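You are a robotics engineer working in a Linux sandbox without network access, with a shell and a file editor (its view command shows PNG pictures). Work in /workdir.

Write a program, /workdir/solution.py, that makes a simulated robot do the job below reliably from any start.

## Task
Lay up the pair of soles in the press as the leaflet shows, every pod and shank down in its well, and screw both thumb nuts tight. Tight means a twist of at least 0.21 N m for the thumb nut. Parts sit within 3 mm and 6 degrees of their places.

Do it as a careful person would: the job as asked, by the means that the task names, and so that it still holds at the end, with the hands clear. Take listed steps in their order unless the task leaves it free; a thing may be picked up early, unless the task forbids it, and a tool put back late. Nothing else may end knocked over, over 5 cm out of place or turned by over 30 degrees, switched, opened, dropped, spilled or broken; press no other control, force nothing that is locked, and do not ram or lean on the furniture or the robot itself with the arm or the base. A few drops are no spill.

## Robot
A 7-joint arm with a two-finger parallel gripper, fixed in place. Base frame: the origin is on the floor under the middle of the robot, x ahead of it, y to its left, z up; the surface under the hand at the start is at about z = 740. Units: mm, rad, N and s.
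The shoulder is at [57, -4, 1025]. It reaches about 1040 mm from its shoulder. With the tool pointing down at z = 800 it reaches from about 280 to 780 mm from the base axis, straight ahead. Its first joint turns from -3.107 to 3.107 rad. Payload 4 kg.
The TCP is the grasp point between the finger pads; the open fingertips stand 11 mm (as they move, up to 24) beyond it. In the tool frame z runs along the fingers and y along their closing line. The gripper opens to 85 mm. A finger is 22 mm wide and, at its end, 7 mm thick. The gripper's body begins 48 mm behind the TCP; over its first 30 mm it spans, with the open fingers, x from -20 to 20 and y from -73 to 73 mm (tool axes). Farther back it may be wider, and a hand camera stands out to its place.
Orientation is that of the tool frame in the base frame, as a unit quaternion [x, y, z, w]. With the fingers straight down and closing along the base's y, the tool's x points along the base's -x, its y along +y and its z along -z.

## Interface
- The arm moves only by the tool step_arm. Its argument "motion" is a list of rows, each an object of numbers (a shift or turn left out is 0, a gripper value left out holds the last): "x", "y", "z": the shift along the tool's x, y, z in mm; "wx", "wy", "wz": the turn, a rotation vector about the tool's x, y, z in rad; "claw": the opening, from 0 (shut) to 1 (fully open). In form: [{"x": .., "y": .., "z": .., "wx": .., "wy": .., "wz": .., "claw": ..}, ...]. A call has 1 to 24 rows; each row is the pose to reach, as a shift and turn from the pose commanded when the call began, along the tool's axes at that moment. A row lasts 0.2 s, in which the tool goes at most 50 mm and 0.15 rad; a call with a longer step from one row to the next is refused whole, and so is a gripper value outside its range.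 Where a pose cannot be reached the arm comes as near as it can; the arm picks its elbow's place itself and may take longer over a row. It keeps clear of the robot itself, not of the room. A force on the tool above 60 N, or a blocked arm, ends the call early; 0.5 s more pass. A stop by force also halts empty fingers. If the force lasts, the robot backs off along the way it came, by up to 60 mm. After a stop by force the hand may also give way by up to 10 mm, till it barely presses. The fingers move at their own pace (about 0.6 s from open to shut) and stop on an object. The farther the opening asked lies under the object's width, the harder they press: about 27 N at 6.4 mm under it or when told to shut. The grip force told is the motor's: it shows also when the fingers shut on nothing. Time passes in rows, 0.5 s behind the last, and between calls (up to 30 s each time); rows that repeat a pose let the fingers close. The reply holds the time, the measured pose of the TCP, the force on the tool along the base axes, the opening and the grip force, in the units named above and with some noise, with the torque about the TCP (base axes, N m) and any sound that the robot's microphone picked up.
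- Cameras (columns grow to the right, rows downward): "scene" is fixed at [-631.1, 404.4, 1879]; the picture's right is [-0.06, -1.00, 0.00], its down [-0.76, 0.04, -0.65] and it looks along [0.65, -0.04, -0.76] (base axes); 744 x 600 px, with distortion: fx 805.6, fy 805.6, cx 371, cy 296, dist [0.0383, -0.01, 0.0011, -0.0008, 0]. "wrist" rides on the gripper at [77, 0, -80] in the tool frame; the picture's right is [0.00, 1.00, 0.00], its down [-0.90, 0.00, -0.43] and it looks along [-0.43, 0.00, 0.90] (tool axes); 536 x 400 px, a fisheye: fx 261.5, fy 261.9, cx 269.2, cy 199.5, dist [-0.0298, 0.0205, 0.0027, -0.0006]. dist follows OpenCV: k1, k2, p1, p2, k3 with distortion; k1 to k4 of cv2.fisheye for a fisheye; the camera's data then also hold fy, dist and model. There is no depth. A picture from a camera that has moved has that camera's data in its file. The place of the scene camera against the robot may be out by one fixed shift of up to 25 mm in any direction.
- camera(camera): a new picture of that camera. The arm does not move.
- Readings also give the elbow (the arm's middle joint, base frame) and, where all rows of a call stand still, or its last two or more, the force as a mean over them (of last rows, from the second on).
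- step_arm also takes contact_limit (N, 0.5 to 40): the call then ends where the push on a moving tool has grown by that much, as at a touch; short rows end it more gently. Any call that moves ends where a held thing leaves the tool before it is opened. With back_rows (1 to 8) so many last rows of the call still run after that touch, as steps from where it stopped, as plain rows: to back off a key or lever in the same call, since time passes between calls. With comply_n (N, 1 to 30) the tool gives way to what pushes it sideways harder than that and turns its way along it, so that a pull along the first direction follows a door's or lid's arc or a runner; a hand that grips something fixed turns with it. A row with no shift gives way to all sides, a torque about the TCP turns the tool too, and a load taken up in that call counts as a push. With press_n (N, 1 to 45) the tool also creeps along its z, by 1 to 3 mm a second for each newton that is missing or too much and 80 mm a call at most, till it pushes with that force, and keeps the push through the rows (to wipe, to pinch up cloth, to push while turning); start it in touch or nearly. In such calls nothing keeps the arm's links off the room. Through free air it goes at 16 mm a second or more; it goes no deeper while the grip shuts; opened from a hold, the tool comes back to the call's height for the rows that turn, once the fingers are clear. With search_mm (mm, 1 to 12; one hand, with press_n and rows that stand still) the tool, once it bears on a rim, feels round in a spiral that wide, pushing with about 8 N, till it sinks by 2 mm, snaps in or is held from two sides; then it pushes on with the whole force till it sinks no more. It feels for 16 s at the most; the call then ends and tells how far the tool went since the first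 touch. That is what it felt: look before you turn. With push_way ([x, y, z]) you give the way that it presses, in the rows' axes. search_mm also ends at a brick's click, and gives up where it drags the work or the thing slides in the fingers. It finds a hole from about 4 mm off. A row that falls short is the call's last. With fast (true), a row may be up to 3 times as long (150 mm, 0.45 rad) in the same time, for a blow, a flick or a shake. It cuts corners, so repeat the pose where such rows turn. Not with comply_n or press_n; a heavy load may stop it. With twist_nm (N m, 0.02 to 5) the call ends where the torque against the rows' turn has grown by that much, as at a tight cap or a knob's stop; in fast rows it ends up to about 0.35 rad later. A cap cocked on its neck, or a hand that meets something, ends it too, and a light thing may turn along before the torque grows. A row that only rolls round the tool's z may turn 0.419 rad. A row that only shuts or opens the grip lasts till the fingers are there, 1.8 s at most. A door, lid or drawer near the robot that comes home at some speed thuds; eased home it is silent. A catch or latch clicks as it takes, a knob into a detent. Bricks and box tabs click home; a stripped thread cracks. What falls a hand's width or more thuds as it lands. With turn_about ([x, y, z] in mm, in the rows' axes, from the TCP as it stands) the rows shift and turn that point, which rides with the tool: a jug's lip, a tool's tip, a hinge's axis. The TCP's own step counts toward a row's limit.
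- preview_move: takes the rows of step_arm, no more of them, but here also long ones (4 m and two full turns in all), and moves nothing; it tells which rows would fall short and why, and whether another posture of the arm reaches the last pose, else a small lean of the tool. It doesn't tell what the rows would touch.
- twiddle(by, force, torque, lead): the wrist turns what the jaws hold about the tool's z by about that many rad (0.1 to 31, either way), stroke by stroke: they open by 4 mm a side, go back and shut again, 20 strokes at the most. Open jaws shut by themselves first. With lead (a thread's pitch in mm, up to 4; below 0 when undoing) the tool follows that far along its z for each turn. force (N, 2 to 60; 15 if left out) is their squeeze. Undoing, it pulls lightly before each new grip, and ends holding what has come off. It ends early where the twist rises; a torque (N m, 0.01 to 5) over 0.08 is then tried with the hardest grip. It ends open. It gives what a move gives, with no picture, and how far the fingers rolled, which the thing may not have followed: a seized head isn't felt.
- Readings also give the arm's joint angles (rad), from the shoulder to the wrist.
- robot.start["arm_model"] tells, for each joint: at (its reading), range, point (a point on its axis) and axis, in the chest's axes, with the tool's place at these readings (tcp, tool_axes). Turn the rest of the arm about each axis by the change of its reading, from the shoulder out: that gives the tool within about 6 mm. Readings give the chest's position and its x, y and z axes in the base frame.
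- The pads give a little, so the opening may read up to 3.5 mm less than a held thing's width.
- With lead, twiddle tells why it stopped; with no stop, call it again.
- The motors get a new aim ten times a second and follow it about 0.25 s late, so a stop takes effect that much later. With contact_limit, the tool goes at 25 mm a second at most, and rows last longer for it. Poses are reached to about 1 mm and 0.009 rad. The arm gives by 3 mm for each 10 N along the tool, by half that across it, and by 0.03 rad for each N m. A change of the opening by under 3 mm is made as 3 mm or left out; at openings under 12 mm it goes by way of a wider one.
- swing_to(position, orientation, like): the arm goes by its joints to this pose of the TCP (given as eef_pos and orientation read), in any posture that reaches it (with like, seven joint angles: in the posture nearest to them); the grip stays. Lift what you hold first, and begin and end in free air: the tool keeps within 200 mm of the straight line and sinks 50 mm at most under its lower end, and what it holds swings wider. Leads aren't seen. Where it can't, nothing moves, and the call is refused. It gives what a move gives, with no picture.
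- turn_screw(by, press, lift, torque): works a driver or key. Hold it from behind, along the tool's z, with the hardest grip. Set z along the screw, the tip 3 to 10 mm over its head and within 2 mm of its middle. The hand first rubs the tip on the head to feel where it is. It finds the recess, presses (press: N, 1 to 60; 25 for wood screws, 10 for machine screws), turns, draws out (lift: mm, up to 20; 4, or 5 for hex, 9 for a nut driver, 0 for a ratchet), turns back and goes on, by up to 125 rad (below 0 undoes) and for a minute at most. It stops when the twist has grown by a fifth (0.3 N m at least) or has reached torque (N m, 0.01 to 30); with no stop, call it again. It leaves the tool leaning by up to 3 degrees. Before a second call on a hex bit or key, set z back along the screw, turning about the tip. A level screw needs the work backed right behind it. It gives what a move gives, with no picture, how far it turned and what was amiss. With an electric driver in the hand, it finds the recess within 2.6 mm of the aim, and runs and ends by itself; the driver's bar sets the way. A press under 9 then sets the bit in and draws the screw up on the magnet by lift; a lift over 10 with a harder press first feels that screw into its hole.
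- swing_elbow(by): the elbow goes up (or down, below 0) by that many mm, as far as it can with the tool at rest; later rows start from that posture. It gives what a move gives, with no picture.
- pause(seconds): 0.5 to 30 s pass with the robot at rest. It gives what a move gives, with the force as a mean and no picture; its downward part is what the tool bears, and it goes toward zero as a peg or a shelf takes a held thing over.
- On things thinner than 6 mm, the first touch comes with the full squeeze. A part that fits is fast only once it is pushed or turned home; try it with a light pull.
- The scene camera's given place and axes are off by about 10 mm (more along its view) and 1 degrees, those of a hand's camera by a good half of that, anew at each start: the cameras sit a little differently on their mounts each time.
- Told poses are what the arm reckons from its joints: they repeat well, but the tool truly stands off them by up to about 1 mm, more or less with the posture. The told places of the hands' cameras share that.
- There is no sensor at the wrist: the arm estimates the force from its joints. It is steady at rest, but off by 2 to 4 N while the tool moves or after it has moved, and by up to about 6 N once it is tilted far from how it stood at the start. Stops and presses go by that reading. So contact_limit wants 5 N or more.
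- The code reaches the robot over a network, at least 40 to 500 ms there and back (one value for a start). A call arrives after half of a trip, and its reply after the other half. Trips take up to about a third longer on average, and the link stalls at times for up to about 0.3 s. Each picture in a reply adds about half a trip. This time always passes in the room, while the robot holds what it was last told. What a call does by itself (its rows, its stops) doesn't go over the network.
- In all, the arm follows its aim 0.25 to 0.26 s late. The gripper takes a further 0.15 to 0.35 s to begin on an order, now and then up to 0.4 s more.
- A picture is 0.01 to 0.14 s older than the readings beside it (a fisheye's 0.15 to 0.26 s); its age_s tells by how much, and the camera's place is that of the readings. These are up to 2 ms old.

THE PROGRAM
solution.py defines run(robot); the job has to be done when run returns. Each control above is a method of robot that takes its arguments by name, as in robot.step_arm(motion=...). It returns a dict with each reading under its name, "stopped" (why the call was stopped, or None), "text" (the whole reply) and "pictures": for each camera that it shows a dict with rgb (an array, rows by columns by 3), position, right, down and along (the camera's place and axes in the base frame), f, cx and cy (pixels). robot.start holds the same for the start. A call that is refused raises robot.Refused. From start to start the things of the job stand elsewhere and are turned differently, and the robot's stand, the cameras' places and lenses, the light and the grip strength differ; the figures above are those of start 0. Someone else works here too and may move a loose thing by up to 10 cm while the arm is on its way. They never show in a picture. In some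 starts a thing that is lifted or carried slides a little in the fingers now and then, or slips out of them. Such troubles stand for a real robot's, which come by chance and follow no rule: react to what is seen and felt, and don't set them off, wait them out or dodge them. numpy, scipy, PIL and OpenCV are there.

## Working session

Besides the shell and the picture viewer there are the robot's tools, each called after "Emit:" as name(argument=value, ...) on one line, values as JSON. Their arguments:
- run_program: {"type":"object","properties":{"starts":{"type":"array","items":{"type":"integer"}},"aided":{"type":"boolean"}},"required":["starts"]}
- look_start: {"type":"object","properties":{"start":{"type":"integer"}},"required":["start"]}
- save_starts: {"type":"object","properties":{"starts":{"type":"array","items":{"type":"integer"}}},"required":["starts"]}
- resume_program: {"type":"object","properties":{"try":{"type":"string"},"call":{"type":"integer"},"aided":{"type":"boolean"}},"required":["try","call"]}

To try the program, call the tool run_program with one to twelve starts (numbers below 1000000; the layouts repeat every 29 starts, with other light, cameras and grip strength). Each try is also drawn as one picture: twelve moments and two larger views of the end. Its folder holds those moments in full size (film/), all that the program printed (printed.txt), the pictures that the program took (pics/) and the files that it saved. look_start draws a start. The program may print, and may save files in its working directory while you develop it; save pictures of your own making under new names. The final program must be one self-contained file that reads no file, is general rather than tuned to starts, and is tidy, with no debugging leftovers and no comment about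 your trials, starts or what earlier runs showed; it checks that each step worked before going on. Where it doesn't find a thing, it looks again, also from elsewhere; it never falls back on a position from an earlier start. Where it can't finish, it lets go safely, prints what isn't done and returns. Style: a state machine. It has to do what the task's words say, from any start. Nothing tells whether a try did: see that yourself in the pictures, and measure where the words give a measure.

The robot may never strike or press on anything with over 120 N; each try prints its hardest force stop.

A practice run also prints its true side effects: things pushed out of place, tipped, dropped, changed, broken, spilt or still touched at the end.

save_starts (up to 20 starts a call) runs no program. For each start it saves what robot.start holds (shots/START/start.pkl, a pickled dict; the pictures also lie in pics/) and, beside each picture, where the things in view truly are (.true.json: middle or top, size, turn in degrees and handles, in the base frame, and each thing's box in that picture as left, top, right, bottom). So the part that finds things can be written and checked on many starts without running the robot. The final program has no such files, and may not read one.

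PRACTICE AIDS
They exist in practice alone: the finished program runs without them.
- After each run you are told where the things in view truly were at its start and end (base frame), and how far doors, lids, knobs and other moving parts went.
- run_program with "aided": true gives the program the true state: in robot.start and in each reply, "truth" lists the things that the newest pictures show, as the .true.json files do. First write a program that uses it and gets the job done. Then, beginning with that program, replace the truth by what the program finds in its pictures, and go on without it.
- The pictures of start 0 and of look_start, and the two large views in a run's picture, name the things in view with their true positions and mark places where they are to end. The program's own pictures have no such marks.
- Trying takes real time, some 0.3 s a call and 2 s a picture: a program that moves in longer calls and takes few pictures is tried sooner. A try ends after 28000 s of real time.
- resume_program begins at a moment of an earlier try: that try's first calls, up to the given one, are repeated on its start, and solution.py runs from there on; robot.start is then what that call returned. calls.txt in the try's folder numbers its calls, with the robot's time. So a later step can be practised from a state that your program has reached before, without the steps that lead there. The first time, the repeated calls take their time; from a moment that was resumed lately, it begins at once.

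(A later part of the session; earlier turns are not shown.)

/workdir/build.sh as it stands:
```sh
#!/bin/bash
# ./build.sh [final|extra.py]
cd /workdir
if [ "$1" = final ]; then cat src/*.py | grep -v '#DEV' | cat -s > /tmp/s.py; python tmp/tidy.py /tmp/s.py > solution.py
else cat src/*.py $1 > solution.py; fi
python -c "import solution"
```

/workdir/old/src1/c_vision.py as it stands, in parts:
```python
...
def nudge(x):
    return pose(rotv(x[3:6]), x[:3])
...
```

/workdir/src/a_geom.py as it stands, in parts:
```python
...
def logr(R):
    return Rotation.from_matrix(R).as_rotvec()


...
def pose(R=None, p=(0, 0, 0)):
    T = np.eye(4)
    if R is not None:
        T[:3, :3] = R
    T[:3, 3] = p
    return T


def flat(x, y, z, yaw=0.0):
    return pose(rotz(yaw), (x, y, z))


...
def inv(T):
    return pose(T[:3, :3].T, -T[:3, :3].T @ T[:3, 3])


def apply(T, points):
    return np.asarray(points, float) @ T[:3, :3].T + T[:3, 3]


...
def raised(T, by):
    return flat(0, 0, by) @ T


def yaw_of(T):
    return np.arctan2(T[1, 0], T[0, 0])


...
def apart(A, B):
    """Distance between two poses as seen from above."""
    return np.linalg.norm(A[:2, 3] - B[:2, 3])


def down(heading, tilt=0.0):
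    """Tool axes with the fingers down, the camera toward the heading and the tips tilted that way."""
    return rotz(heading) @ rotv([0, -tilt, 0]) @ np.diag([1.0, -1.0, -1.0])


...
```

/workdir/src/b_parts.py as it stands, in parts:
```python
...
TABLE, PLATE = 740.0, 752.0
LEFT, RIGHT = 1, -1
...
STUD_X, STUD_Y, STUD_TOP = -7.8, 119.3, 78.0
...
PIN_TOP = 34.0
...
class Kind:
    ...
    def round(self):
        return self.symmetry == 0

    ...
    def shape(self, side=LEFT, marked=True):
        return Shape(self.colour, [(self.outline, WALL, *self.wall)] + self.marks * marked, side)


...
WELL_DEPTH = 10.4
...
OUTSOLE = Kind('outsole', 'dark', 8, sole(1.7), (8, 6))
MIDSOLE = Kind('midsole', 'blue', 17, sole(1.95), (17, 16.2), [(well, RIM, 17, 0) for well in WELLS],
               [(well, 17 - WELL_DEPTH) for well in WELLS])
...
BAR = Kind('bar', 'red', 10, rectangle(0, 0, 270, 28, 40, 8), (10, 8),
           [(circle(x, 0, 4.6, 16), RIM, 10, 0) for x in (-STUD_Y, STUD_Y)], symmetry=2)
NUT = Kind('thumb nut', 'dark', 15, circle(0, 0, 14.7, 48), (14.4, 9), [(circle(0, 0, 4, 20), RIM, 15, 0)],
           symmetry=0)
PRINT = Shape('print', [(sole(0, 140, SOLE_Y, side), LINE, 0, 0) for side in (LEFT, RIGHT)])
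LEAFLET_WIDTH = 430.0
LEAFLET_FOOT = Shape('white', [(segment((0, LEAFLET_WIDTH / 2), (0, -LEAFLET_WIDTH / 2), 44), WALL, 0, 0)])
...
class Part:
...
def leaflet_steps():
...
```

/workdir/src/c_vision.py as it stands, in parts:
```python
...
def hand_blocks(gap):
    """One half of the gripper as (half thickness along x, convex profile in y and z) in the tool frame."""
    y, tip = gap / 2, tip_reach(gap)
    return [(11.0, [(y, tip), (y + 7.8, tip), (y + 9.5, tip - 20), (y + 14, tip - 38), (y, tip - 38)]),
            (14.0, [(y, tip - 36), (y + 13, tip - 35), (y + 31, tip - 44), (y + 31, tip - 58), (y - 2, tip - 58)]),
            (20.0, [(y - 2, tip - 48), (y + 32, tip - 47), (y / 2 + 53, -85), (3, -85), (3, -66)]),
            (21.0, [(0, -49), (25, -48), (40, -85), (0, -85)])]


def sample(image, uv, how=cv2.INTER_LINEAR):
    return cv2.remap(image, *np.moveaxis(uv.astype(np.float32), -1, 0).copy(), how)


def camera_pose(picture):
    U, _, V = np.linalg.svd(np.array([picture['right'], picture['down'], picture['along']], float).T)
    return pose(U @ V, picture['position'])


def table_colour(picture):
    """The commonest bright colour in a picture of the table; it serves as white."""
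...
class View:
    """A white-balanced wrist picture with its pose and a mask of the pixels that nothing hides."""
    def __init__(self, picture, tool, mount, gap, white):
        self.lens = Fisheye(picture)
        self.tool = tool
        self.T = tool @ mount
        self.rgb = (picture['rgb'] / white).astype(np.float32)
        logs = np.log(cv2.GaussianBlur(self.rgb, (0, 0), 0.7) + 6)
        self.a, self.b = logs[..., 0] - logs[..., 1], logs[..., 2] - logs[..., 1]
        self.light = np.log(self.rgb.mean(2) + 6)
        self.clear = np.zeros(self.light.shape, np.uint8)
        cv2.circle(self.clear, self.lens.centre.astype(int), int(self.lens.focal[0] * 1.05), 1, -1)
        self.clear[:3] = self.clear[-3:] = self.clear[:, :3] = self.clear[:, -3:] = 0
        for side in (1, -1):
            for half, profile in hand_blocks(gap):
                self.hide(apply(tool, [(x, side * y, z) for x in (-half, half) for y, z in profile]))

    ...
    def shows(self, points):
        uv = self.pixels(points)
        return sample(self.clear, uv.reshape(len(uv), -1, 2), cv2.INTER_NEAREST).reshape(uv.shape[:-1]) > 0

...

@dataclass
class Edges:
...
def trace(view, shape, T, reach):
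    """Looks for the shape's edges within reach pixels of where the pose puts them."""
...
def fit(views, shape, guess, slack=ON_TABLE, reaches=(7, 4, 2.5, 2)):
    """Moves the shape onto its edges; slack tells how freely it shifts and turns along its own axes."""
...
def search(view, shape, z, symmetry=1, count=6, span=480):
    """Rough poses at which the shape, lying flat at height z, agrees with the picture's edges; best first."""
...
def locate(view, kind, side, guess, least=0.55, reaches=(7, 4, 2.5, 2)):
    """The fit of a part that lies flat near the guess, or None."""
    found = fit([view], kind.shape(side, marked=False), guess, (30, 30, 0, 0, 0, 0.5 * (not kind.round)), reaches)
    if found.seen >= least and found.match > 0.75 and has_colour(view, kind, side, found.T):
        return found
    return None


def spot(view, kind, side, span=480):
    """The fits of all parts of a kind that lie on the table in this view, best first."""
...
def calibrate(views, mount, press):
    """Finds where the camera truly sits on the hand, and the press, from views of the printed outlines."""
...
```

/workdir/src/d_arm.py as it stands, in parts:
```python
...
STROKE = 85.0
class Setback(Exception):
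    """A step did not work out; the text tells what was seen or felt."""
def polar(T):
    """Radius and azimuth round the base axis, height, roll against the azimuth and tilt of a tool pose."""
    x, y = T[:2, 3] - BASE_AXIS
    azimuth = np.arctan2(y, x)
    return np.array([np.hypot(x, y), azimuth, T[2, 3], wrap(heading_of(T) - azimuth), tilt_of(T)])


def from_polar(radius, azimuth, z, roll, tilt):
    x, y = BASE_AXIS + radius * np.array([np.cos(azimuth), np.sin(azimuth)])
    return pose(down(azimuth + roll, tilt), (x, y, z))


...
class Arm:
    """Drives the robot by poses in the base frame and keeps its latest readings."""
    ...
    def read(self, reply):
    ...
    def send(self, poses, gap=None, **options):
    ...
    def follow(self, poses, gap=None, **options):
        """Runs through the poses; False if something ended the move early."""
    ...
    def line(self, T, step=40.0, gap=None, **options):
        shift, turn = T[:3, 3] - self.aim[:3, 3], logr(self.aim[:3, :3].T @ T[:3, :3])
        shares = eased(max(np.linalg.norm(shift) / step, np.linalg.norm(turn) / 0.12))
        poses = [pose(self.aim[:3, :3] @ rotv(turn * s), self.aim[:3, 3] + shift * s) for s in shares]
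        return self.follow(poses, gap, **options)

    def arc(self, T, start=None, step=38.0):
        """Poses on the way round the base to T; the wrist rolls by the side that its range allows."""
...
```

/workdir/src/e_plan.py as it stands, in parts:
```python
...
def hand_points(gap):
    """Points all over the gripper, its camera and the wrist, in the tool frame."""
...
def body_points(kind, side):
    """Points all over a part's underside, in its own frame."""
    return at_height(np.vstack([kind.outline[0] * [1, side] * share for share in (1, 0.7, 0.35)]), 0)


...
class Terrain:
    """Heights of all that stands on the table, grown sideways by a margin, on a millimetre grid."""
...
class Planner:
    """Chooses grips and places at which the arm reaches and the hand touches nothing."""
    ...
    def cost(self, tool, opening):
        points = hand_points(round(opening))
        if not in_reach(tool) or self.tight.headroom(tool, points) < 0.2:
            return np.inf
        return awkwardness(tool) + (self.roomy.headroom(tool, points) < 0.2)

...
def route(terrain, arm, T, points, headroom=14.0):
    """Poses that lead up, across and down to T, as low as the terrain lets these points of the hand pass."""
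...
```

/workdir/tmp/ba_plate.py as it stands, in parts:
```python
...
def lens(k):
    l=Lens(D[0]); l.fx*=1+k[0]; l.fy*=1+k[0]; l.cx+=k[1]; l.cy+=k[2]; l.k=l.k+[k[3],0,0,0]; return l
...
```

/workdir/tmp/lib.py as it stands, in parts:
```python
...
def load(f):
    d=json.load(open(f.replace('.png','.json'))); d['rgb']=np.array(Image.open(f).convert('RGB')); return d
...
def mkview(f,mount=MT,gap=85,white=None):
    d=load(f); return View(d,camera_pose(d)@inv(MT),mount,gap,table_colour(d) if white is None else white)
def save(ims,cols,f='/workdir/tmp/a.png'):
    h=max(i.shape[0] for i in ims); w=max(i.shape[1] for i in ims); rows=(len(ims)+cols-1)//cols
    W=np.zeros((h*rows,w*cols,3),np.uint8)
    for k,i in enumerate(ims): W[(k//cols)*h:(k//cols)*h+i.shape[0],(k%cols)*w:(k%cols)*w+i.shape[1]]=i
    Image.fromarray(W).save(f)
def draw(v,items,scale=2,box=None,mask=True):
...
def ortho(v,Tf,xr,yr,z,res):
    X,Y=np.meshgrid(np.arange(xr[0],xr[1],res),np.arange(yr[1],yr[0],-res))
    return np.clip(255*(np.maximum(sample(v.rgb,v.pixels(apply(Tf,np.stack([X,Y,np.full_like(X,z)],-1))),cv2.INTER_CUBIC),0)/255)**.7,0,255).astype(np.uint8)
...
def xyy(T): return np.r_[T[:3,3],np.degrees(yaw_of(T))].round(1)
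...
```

```bash
cd /workdir && cat > src/f_job.py <<'E'
# ---------------------------------------------------------------- the job

class Job:
    """The state machine: each state is a method that returns the next one."""

    def __init__(self, robot):
        self.robot = robot
        self.arm = Arm(robot)
        self.told_mount = inv(self.arm.T) @ camera_pose(robot.start['pictures']['wrist'])
        self.mount = self.told_mount
        self.white = np.ones(3)
        self.press = self.leaflet = None
        self.todo = leaflet_steps()
        self.loose, self.placed = [], []
        self.part = self.grip = self.held = self.goal = None

    # seeing

    def look(self, balance=False):
        picture = self.robot.camera(camera='wrist')['pictures']['wrist']
        if balance:
            self.white = table_colour(picture)
        view = View(picture, camera_pose(picture) @ inv(self.told_mount), self.mount, self.arm.gap, self.white)
        LOOKS.append((self.arm.gap, view.tool))  #DEV
        log('   picture', len(LOOKS))  #DEV
        return view

    def off_limits(self, T):
        x, y, _ = apply(inv(self.leaflet), T[:3, 3])
        return (x > 0 and abs(y) < LEAFLET_WIDTH / 2 + 0.3 * x) or polar(T)[0] > 1050

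    def note(self, view, span=480):
        """Brings the list of loose parts up to date with a view."""
        wanted = [(step.kind, step.side if step.kind.sided else LEFT) for step in self.todo]
        for kind, side in dict.fromkeys(wanted):
            known = [part for part in self.loose if (part.kind, part.side) == (kind, side)]
            fits = [found for found in spot(view, kind, side, span) if not self.off_limits(found.T)]
            for part in known:
                rim = apply(part.T, body_points(kind, side))
                distance = np.linalg.norm(part.T[:3, 3] - view.T[:3, 3])
                same = next((found for found in fits if apart(found.T, part.T) < 0.5 * kind.size + 4), None)
                if same:
                    fits.remove(same)
                    if distance < part.range + 60 or apart(same.T, part.T) > 6:
                        part.T, part.range = same.T, distance
                    part.missed = False
                elif distance < 330 and view.shows(rim).mean() > 0.9:
                    part.missed = True
            for found in fits:
                known.append(Part(kind, side, found.T, np.linalg.norm(found.T[:3, 3] - view.T[:3, 3])))
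                self.loose.append(known[-1])
                log('   new', kind.name, side, self.show(found.T), found.match)  #DEV
            surplus = len(known) - wanted.count((kind, side))
            for part in [part for part in known if part.missed][:max(surplus, 0)]:
                self.loose.remove(part)

    def show(self, T):  #DEV
        T = inv(self.press) @ T  #DEV
        return np.r_[T[:3, 3], np.degrees(Rotation.from_matrix(T[:3, :3]).as_euler('xyz'))]  #DEV

    def missing(self):
        wanted = [(step.kind, step.side if step.kind.sided else LEFT) for step in self.todo]
        seen = [(part.kind, part.side) for part in self.loose if not part.missed]
        return [entry for entry in wanted if seen.count(entry) < wanted.count(entry)]

    # moving

    def planner(self, without=None):
        return Planner(self.press, self.leaflet, [part for part in self.loose + self.placed if part is not without])

    def fly(self, T, gap=None):
        points = np.vstack([hand_points(round(opening)) for opening in (self.arm.gap, gap or self.arm.gap)])
        if self.held is not None:
            points = np.vstack([points, apply(self.held, body_points(self.part.kind, self.part.side))])
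        if self.leaflet is None:
            poses = self.arm.arc(T)
        else:
            poses = route(Terrain(self.press, self.leaflet, self.loose + self.placed, 14), self.arm, T, points)
        if not self.arm.follow(poses + [T], gap):
            raise Setback('the arm stopped on its way')

    def hone(self, T):
        """Goes to T and takes out what the arm is then off by."""
        self.arm.line(T)
        for _ in range(2):
            miss = inv(self.arm.T) @ T
            log('   hone', miss[:3, 3], logr(miss[:3, :3]) * 1000)  #DEV
            if np.linalg.norm(miss[:2, 3]) < 0.25 and abs(logr(miss[:3, :3])[2]) < 0.002:
                break
            self.arm.send([self.arm.aim @ miss] * 2)

    # states

    def find_press(self):
        for azimuth in np.radians([22, 50, -5, 80, -35]):
            self.fly(from_polar(500, azimuth, 1050, 0, 0.35))
            view = self.look(balance=True)
            for guess in search(view, PRINT, PLATE, count=3):
                found = fit([view], PRINT, guess, (20, 20, 15, 0.03, 0.03, 0.1))
                if found.match > 0.78 and found.seen > 0.7:
                    self.press = flat(*found.T[:2, 3], PLATE, yaw_of(found.T))
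                    return self.gauge

    def gauge(self):
        views = []
        for x, y, z, heading, tilt in ((0, 40, 140, np.pi / 2, 0.1), (-25, 60, 115, 0, 0.2), (-70, 0, 170, 0, 0.3),
                                       (-25, -60, 115, 0, 0.2), (0, -40, 140, -np.pi / 2, 0.1)):
            self.fly(self.press @ pose(down(heading, tilt), (x, y, z)))
            views.append(self.look())
        self.mount, self.press, miss = calibrate(views, self.mount, self.press)
        log('press', self.press[:3, 3], np.degrees(yaw_of(self.press)), 'miss', miss)  #DEV
        return self.find_leaflet

    def overhead(self, x, y, z=1040, tilt=0.35):
        radius, *rest = polar(self.press @ pose(down(0, tilt), (x, y, z - PLATE)))
        return from_polar(np.clip(radius, 330, 650), *rest)

    def find_leaflet(self):
        for y in (0, -120, 120):
            self.fly(self.overhead(-40, y))
            view = self.look()
            for guess in search(view, LEAFLET_FOOT, TABLE, count=40):
                local = inv(self.press) @ guess
                if 128 < local[0, 3] < 280 and abs(local[1, 3]) < 300 and abs(yaw_of(local)) < 0.45:
                    self.leaflet = guess
                    log('leaflet', self.show(guess))  #DEV
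                    np.savez('calib.npz', mount=self.mount, told=self.told_mount, press=self.press, white=self.white, leaflet=guess)  #DEV
                    self.note(view)
                    return self.survey

    def survey(self):
        for stations in ([(-60, -340), (-240, -340), (-250, 0), (-240, 340), (-60, 340)],
                         [(-170, 500), (-200, 170), (-200, -170), (-170, -500)]):
            for x, y in stations:
                self.fly(self.overhead(x, y), STROKE)
                self.note(self.look())
            if not self.missing():
                break
        log('missing', [(kind.name, side) for kind, side in self.missing()])  #DEV
        return self.seek

    def seek(self):
        if not self.todo:
            return self.finish
        step = self.todo[0]
        parts = [part for part in self.loose if part.kind is step.kind and not part.missed
                 and (part.side == step.side or not step.kind.sided)]
        self.part = part = min(parts, key=lambda part: apart(part.T, self.press @ step.place))
        log('==', str(step), self.show(part.T))  #DEV
        for _ in range(3):
            self.choose_grip()
            before = part.T
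            self.fly(part.T @ self.grip.T @ flat(0, 0, -100), self.grip.opening)
            self.note(self.look(), 300)
            if part.missed:
                raise Setback('not there')
            if apart(before, part.T) < 15:
                return self.pick

    def choose_grip(self):
        part = self.part
        planner = self.planner()
        ranked = planner.ranked(part.kind, part.side, part.T, True)
        if ranked:
            self.grip = ranked[0]
            return
        raise Setback('no grip')

    def pick(self):
        part, grip = self.part, self.grip
        self.arm.line(raised(part.T @ grip.T, 28))
        found = locate(self.look(), part.kind, part.side, part.T)
        log('   low', self.show(part.T), self.show(found.T), found.seen, found.match)  #DEV
        part.T = found.T
        tool = part.T @ grip.T
        self.arm.line(tool, step=9, contact_limit=8)
        self.arm.grip(grip.width - SHUT_BY)
        view = self.look()
        found = locate(view, part.kind, part.side, part.T, 0.3)
        log('   shut', self.arm.gap, self.arm.force, self.show(found.T), found.seen, found.match)  #DEV
        self.held = inv(view.tool) @ found.T
        self.loose.remove(part)
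        return self.carry

    def best_goal(self):
        step, planner = self.todo[0], self.planner()
        turns = np.arange(0, 2 * np.pi, 2 * np.pi / (step.kind.symmetry or 24))
        goals = [self.press @ step.place @ flat(0, 0, 0, turn) for turn in turns]
        rise = WELL_DEPTH - 4 if step.place[2, 3] == OUTSOLE.height + MIDSOLE.height - WELL_DEPTH else 0
        costs = [planner.cost(raised(goal, rise + 2) @ inv(self.held), self.grip.width + 6) for goal in goals]
        log('   goal cost', min(costs))  #DEV
        return goals[int(np.argmin(costs))]

    def entry(self):
        """How far above its place the held part first meets what guides it."""
        kind, z = self.part.kind, self.todo[0].place[2, 3]
        return PIN_TOP - z if kind.sided else STUD_TOP - z if kind in (BAR, NUT) else WELL_DEPTH

    def carry(self):
        self.goal = self.best_goal()
        self.fly(raised(self.goal, self.entry() + 14) @ inv(self.held))
        return self.align

    def align(self):
        part = self.part
        view = self.look()
        found = fit([view], part.kind.shape(part.side), view.tool @ self.held, (3, 1, 0.4, 0.005, 0.03, 0.02 * (not part.kind.round)))
        held = inv(view.tool) @ found.T
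        change = inv(self.held) @ held
        log('   in hand', change[:3, 3], np.degrees(logr(change[:3, :3])), found.seen, found.match)  #DEV
        self.held = held
        self.hone(raised(self.goal, self.entry() + 3) @ inv(self.held))
        return self.seat

    def seat(self):
        offset = self.arm.aim @ inv(raised(self.goal, self.entry() + 3) @ inv(self.held))
        self.arm.line(offset @ raised(self.goal, -2) @ inv(self.held), step=4, contact_limit=7)
        left = (self.arm.T @ self.held)[2, 3] - self.goal[2, 3]
        log('   seat', left, self.show(self.arm.T @ self.held))  #DEV
        self.arm.grip(self.grip.width + 7)
        self.held = None
        self.arm.line(raised(self.arm.aim, 70))
        return self.check

    def check(self):
        part = self.part
        found = fit([self.look()], part.kind.shape(part.side), self.goal, (3, 3, 0, 0, 0, 0.03 * (not part.kind.round)))
        log('   lies', self.show(found.T), found.seen, found.match)  #DEV
        part.T = self.goal
        self.placed.append(part)
        self.todo.pop(0)
        if len(self.placed) >= 4:  #DEV
            return None  #DEV
        return self.seek

    def finish(self):
        return None


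LOOKS = []  #DEV
def log(*words):  #DEV
    print(*[np.array2string(np.asarray(w), precision=2, suppress_small=True, max_line_width=200) if isinstance(w, (np.ndarray, float)) else w for w in words])  #DEV


def run(robot):
    state = Job(robot).find_press
    try:
        while state:
            state = state()
    finally:  #DEV
        import pickle  #DEV
        pickle.dump(LOOKS, open('looks.pkl', 'wb'))  #DEV
E
./build.sh
cat >> tmp/lib.py <<'E'
def pic(d,n):
    """picture number n (as logged) of a run"""
    c=np.load(d+'/calib.npz'); L=pickle.load(open(d+'/looks.pkl','rb'))
    p=load(sorted(glob.glob(d+'/pics/*wrist.png'))[n])
    return View(p,camera_pose(p)@inv(c['told']),c['mount'],L[n-1][0],c['white'])
E
```

```text
(no output)
```

Emit:
run_program(starts=[0])

```text
start 0: the program crashed; ended at 40 s after 19 calls; force stops 0; side effects: none; picture: runs/008_start0/film.png
truly, at the start (base frame, mm): left outsole middle [288.0, 581.0, 744.0], turned -45.0 degrees; left midsole middle [662.0, 228.0, 748.0], turned -45.0 degrees; left press board middle [141.0, 810.0, 752.0], turned -40.0 degrees; yellow heel pod middle [34.0, 524.0, 745.0], turned -134.0 degrees; red ball pod middle [132.0, 456.0, 745.0], turned 34.0 degrees; green small pod middle [-90.0, 656.0, 745.0], turned 18.0 degrees; green small pod middle [7.0, 583.0, 745.0], turned -65.0 degrees; white arch shank middle [41.0, 631.0, 745.0], turned -162.0 degrees; right outsole middle [599.0, 312.0, 744.0], turned -47.0 degrees; right midsole middle [241.0, 705.0, 748.0], turned -60.0 degrees; right press board middle [776.0, 159.0, 752.0], turned -35.0 degrees; yellow heel pod middle [425.0, 153.0, 745.0], turned 95.0 degrees; red ball pod middle [579.0, 36.0,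 745.0], turned -38.0 degrees; green small pod middle [489.0, 132.0, 745.0], turned 27.0 degrees; green small pod middle [508.0, 87.0, 745.0], turned -53.0 degrees; white arch shank middle [729.0, -28.0, 745.0], turned -9.0 degrees
truly, at the end (base frame, mm): left outsole middle [288.0, 581.0, 744.0], turned -45.0 degrees; left midsole middle [662.0, 228.0, 748.0], turned -45.0 degrees; left press board middle [141.0, 810.0, 752.0], turned -40.0 degrees; yellow heel pod middle [34.0, 524.0, 745.0], turned -134.0 degrees; red ball pod middle [132.0, 456.0, 745.0], turned 34.0 degrees; green small pod middle [-90.0, 656.0, 745.0], turned 18.0 degrees; green small pod middle [7.0, 583.0, 745.0], turned -65.0 degrees; white arch shank middle [41.0, 631.0, 745.0], turned -162.0 degrees; right outsole middle [599.0, 312.0, 744.0], turned -47.0 degrees; right midsole middle [241.0, 705.0, 748.0], turned -60.0 degrees; right press board middle [776.0, 159.0, 752.0], turned -35.0 degrees; yellow heel pod middle [425.0, 153.0, 745.0], turned 95.0 degrees; red ball pod middle [579.0, 36.0, 745.0], turned -38.0 degrees; green small pod middle [489.0, 132.0, 745.0], turned 27.0 degrees; green small pod middle [508.0, 87.0, 745.0], turned -53.0 degrees; white arch shank middle [729.0, -28.0, 745.0], turned -9.0 degrees
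   picture 1
   picture 2
   picture 3
   picture 4
   picture 5
   picture 6
press [431.37 423.01 752.  ] 44.84 miss 0.13
   picture 7
leaflet [ 183.58 -112.46  -12.      0.      0.      1.42]
   new outsole 1 [ 10.7  211.37 -12.     0.     0.     0.13] 1.
   new outsole -1 [  40.44 -197.24  -12.      0.      0.     -1.74] 1.
   new midsole 1 [  25.78 -300.91  -12.      0.      0.     -0.33] 0.92
   new midsole -1 [ 64.67 333.28 -12.     0.     0.   -15.24] 1.
   new shank 1 [-128.71  422.51  -12.      0.      0.     62.43] 1.
   new shank 1 [-107.57 -529.76  -12.      0.      0.     36.65] 1.
   new press board 1 [ 68.77 476.69 -12.     0.     0.     4.74] 0.86
   new press board -1 [  57.49 -430.1   -12.      0.      0.      9.86] 0.88
   picture 8
   new thumb nut 1 [-166.02  185.63  -12.      0.      0.    -44.84] 0.94
   picture 9
   new yellow heel pod 1 [-194.35 -188.63  -12.      0.      0.    -44.84] 0.89
   new green small pod 1 [-182.   -291.55  -12.      0.      0.    -44.84] 0.89
   new green small pod 1 [-164.05 -247.42  -12.      0.      0.    -44.84] 0.81
   new bar 1 [-212.35   14.64  -12.      0.      0.     91.84] 1.
Traceback (most recent call last):
  File "solution.py", line 1083, in run
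    state = state()
  File "solution.py", line 970, in survey
    self.note(self.look())
    ~~~~~~~~~^^^^^^^^^^^^^
  File "solution.py", line 877, in note
    fits.remove(same)
    ~~~~~~~~~~~^^^^^^
  File "<string>", line 13, in __eq__
ValueError: The truth value of an array with more than one element is ambiguous. Use a.any() or a.all()
```

```bash
cd /workdir && sed -i 's/^@dataclass$/@dataclass(eq=False)/' src/*.py && ./build.sh && wc -l src/*.py
```

```text
   98 src/a_geom.py
  153 src/b_parts.py
  326 src/c_vision.py
   98 src/d_arm.py
  159 src/e_plan.py
  252 src/f_job.py
 1086 total
```

Emit:
run_program(starts=[0])

```text
start 0: the program crashed; ended at 93 s after 41 calls; force stops 0; side effects: sole out left is still touched; picture: runs/009_start0/film.png
truly, at the start (base frame, mm): left outsole middle [288.0, 581.0, 744.0], turned -45.0 degrees; left midsole middle [662.0, 228.0, 748.0], turned -45.0 degrees; left press board middle [141.0, 810.0, 752.0], turned -40.0 degrees; yellow heel pod middle [34.0, 524.0, 745.0], turned -134.0 degrees; red ball pod middle [132.0, 456.0, 745.0], turned 34.0 degrees; green small pod middle [-90.0, 656.0, 745.0], turned 18.0 degrees; green small pod middle [7.0, 583.0, 745.0], turned -65.0 degrees; white arch shank middle [41.0, 631.0, 745.0], turned -162.0 degrees; right outsole middle [599.0, 312.0, 744.0], turned -47.0 degrees; right midsole middle [241.0, 705.0, 748.0], turned -60.0 degrees; right press board middle [776.0, 159.0, 752.0], turned -35.0 degrees; yellow heel pod middle [425.0, 153.0, 745.0], turned 95.0 degrees; red ball pod middle [579.0, 36.0, 745.0], turned -38.0 degrees; green small pod middle [489.0, 132.0, 745.0], turned 27.0 degrees; green small pod middle [508.0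, 87.0, 745.0], turned -53.0 degrees; white arch shank middle [729.0, -28.0, 745.0], turned -9.0 degrees
truly, at the end (base frame, mm): left outsole middle [288.0, 580.0, 744.0], turned -47.0 degrees; left midsole middle [662.0, 228.0, 748.0], turned -45.0 degrees; left press board middle [141.0, 810.0, 752.0], turned -40.0 degrees; yellow heel pod middle [34.0, 524.0, 745.0], turned -134.0 degrees; red ball pod middle [132.0, 456.0, 745.0], turned 34.0 degrees; green small pod middle [-90.0, 656.0, 745.0], turned 18.0 degrees; green small pod middle [7.0, 583.0, 745.0], turned -65.0 degrees; white arch shank middle [41.0, 631.0, 745.0], turned -162.0 degrees; right outsole middle [599.0, 312.0, 744.0], turned -47.0 degrees; right midsole middle [241.0, 705.0, 748.0], turned -60.0 degrees; yellow heel pod middle [425.0, 153.0, 745.0], turned 95.0 degrees; green small pod middle [489.0, 132.0, 745.0], turned 27.0 degrees; green small pod middle [508.0, 87.0, 745.0], turned -53.0 degrees; white arch shank middle [729.0, -28.0, 745.0], turned -9.0 degrees; red clamp bar middle [271.0, 282.0, 745.0], turned -43.0 degrees; thumb nut middle [181.0, 437.0, 747.0], turned 51.0 degrees
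 1
   picture 2
   picture 3
   picture 4
   picture 5
   picture 6
press [431.35 422.77 752.  ] 44.85 miss 0.13
   picture 7
leaflet [ 184.05 -106.83  -12.      0.      0.      1.42]
   new outsole 1 [  9.31 210.85 -12.     0.     0.     0.39] 1.
   new outsole -1 [  40.89 -196.86  -12.      0.      0.     -1.43] 1.
   new midsole 1 [  26.67 -300.32  -12.      0.      0.     -0.09] 0.84
   new midsole -1 [ 62.63 332.82 -12.     0.     0.   -15.01] 1.
   new shank 1 [-130.59  421.39  -12.      0.      0.     62.51] 1.
   new shank 1 [-105.44 -529.52  -12.      0.      0.     36.54] 1.
   new press board 1 [ 66.07 475.9  -12.     0.     0.     4.86] 0.88
   new press board -1 [  58.88 -429.29  -12.      0.      0.     10.23] 0.88
   picture 8
   new thumb nut 1 [-165.95  185.66  -12.      0.      0.    -44.85] 0.98
   picture 9
   new yellow heel pod 1 [-194.43 -188.46  -12.      0.      0.    -44.85] 0.86
   new green small pod 1 [-182.74 -292.46  -12.      0.      0.    -44.85] 0.86
   new green small pod 1 [-163.82 -247.11  -12.      0.      0.    -44.85] 0.86
   new bar 1 [-212.31   14.51  -12.      0.      0.     91.84] 0.98
   new thumb nut 1 [-113.02 -172.6   -12.      0.      0.    -44.85] 1.
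   picture 10
   new yellow heel pod 1 [-209.57  351.32  -12.      0.      0.    -44.85] 1.
   picture 11
   new green small pod 1 [-187.84  413.06  -12.      0.      0.    -44.85] 0.94
   picture 12
   picture 13
   new green small pod 1 [-205.55  532.64  -12.      0.      0.    -44.85] 0.81
   picture 14
   new red ball pod 1 [-189.61  234.57  -12.      0.      0.    -44.85] 1.
   picture 15
   picture 16
   new red ball pod 1 [-167.21 -378.61  -12.      0.      0.    -44.85] 0.86
missing []
== outsole (left) [  9.1  211.82 -12.     0.     0.     0.24]
   picture 17
   picture 18
   low [  9.61 211.59 -12.     0.     0.     0.16] [  9.83 211.64 -12.     0.     0.     0.21] 0.94 1.
   picture 19
Traceback (most recent call last):
  File "solution.py", line 1083, in run
    state = state()
  File "solution.py", line 1014, in pick
    log('   shut', self.arm.gap, self.arm.force, self.show(found.T), found.seen, found.match)  #DEV
                                                           ^^^^^^^
AttributeError: 'NoneType' object has no attribute 'T'
```

```bash
cd /workdir/tmp && cat > t.py <<'E'
from lib import *
d='../runs/009_start0'; c=np.load(d+'/calib.npz')
T=c['press']@flat(9.83,211.64,-12,np.radians(.21)); ims=[]
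for n in (17,18,19):
    v=pic(d,n); f=fit([v],OUTSOLE.shape(),T,reaches=(7,4,2.5,2)); print(xyy(inv(c['press'])@f.T),f.seen,f.match)
    f=fit([v],OUTSOLE.shape(),T,reaches=(16,10,5,2.5,2)); print(xyy(inv(c['press'])@f.T),f.seen,f.match)
    ims.append(draw(v,[(OUTSOLE.shape(),f.T)],1.5))
save(ims[1:],2)
E
python t.py; tail -5 ../runs/009_start0/calls.txt | cut -c1-300
```

```text
[  9.6 211.6 -12.    0.2] 1.0 1.0
[  9.6 211.6 -12.    0.2] 1.0 1.0
[  9.8 211.6 -12.    0.2] 0.9416666666666667 1.0
[  9.8 211.6 -12.    0.2] 0.9416666666666667 1.0
[  9.4 211.5 -12.   -0.6] 0.55 0.7121212121212122
[  9.4 211.5 -12.   -0.6] 0.55 0.7121212121212122
37 87.9 s step_arm
38 88.1 s camera
39 90.3 s step_arm
40 92.5 s step_arm
41 92.7 s camera
```

View /workdir/tmp/a.png

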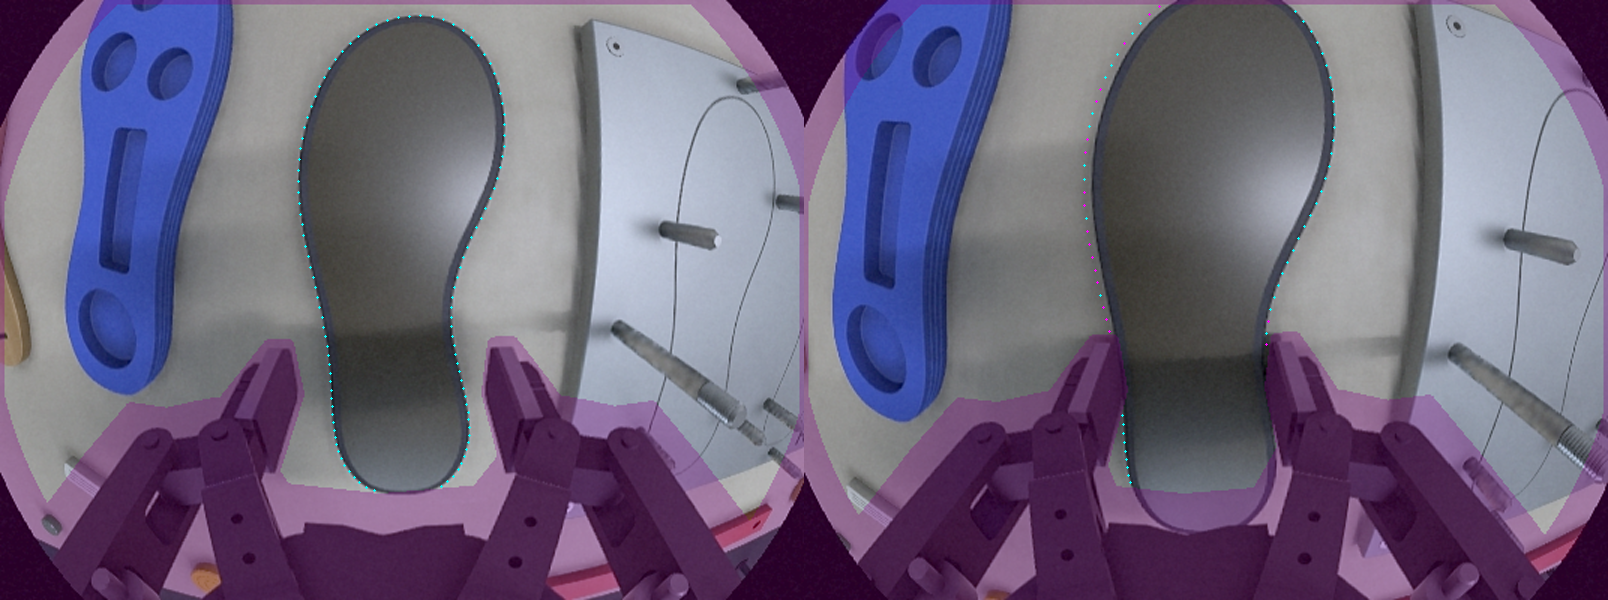

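```bash
cd /workdir/tmp && cat > t.py <<'E'
from lib import *
d='../runs/009_start0'; c=np.load(d+'/calib.npz')
def show(T):
    T=inv(c['press'])@T; return np.r_[T[:3,3],np.degrees(Rotation.from_matrix(T[:3,:3]).as_euler('xyz'))].round(2)
T=c['press']@flat(9.83,211.64,-12,np.radians(.21)); ims=[]
for n in (17,18,19):
    v=pic(d,n); print(show(v.tool),pickle.load(open(d+'/looks.pkl','rb'))[n-1][0])
    f=fit([v],OUTSOLE.shape(),T,(10,10,10,.1,.1,.1),reaches=(16,10,5,2.5,2)); print(show(f.T),f.seen,f.match)
    f=fit([v],PRINT,c['press'],(10,10,10,0,0,0),reaches=(10,5,2.5,2)); print('  plate',show(f.T),f.seen,f.match)
E
python t.py
```

```text
[-34.46 215.85 110.73 179.99 -10.34   0.1 ] 66.0
[  9.61 211.65 -12.62   0.98  -0.16   0.14] 1.0 1.0
  plate [-0.75 -0.36  0.11  0.    0.    0.  ] 1.0 0.9857142857142858
[-16.09 216.13  40.08 179.92 -10.2    0.12] 66.0
[  9.96 211.66 -12.36   0.84  -0.02   0.14] 0.9416666666666667 1.0
  plate [-0.45 -0.31  0.48  0.    0.    0.  ] 0.5214285714285715 0.9178082191780822
[ -16.07  216.38   13.22 -179.95  -10.26    0.13] 52.5
[ 10.03 211.02 -16.01   4.64  -0.24  -2.05] 0.5833333333333334 0.9142857142857143
  plate [-0.53 -0.25  0.59  0.    0.    0.  ] 0.3107142857142857 0.9425287356321839
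```

```bash
cd /workdir/tmp && cat >> t.py <<'E'
for s in (1,.98,.97,.96,.95,.94,.92):
    sh=OUTSOLE.shape(); sh.points[:,1]*=s
    f=fit([v],sh,T,reaches=(16,10,5,2.5,2)); e=trace(v,sh,f.T,2); print(s,show(f.T),f.seen,f.match,np.abs(e.shift[e.found]).mean())
im=[ortho(pic(d,n),T,(-120,120),(-50,50),8,.2) for n in (18,19)]
save(im,1)
E
python t.py | tail -7
```

```text
1 [  9.37 211.48 -12.     0.     0.    -0.59] 0.55 0.7121212121212122 0.5349117088099492
0.98 [  9.08 211.4  -12.     0.     0.    -1.22] 0.5583333333333333 0.5671641791044776 1.0093685785607456
0.97 [  8.77 211.35 -12.     0.     0.    -1.58] 0.5666666666666667 0.7794117647058824 0.483832877979501
0.96 [  9.01 211.3  -12.     0.     0.    -1.79] 0.575 0.9710144927536232 0.19927870086568006
0.95 [  8.48 211.4  -12.     0.     0.    -2.22] 0.6333333333333333 0.6052631578947368 0.7061239274276042
0.94 [  8.22 211.41 -12.     0.     0.    -2.59] 0.6416666666666667 0.5194805194805194 0.7186722925481652
0.92 [  8.92 212.69 -12.     0.     0.    -1.79] 0.6416666666666667 0.5194805194805194 0.37569960391209906
```

View /workdir/tmp/a.png

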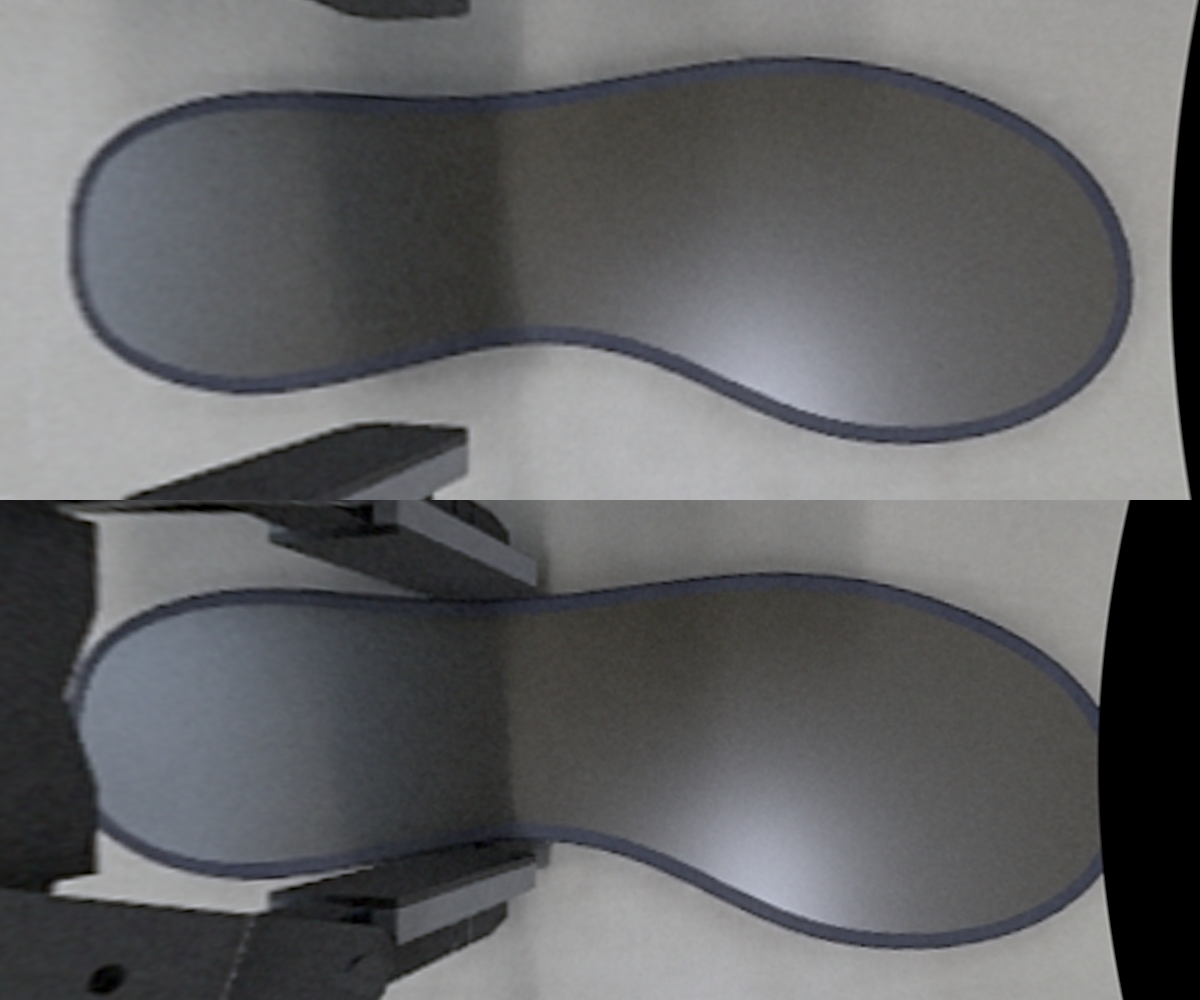

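```bash
cd /workdir && python - <<'E'
s=open('src/c_vision.py').read()
a=s.index('    return [(11.0, [(y, tip)'); b=s.index('def sample(')
s=s[:a]+'''    return [(11.0, [(y, tip), (y + 7.8, tip), (y + 9.5, tip - 20), (y + 13, tip - 38), (y, tip - 38)]),
            (13.5, [(y + 2, tip - 38), (y + 13, tip - 38), (y + 31, tip - 48), (y + 32, tip - 58), (y + 2, tip - 52)]),
            (13.5, [(y + 32, tip - 50), (y + 19, tip - 50), (30, -90), (y / 4 + 61, -90)]),
            (19.5, [(y + 2, tip - 43), (y + 8, tip - 39), (y + 14, tip - 46), (18, -80), (7, -75)]),
            (18.0, [(0, -62), (22, -62), (38, -80), (0, -90)]),
            (30.0, [(0, -72), (30, -72), (38, -90), (0, -90)])]


'''+s[b:]
s=s.replace("self.lens.focal[0] * 1.05","self.lens.focal[0] * 1.07")
open('src/c_vision.py','w').write(s)
E
cd tmp; cat > t.py <<'E'
from lib import *
d='../runs/009_start0'; c=np.load(d+'/calib.npz')
vs=[pic(d,16),pic(d,19)]
B=pickle.load(open('plate.pkl','rb'))
fs=sorted(glob.glob('../runs/00[345]_start0/pics/*wrist.png'))
dark=[(load(f)['rgb'][250:275,255:285].mean(),f) for f in fs]; print(sorted(dark)[:3])
vs.append(mkview(sorted(dark)[0][1],MT@nudge(B['dc']),0))
save([draw(v,[],2.5,(0,200,536,400)) for v in vs],1)
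E
python t.py
```

```text
[(np.float64(11.905777777777777), '../runs/004_start0/pics/105_wrist.png'), (np.float64(15.678222222222223), '../runs/004_start0/pics/096_wrist.png'), (np.float64(20.68177777777778), '../runs/004_start0/pics/153_wrist.png')]
```

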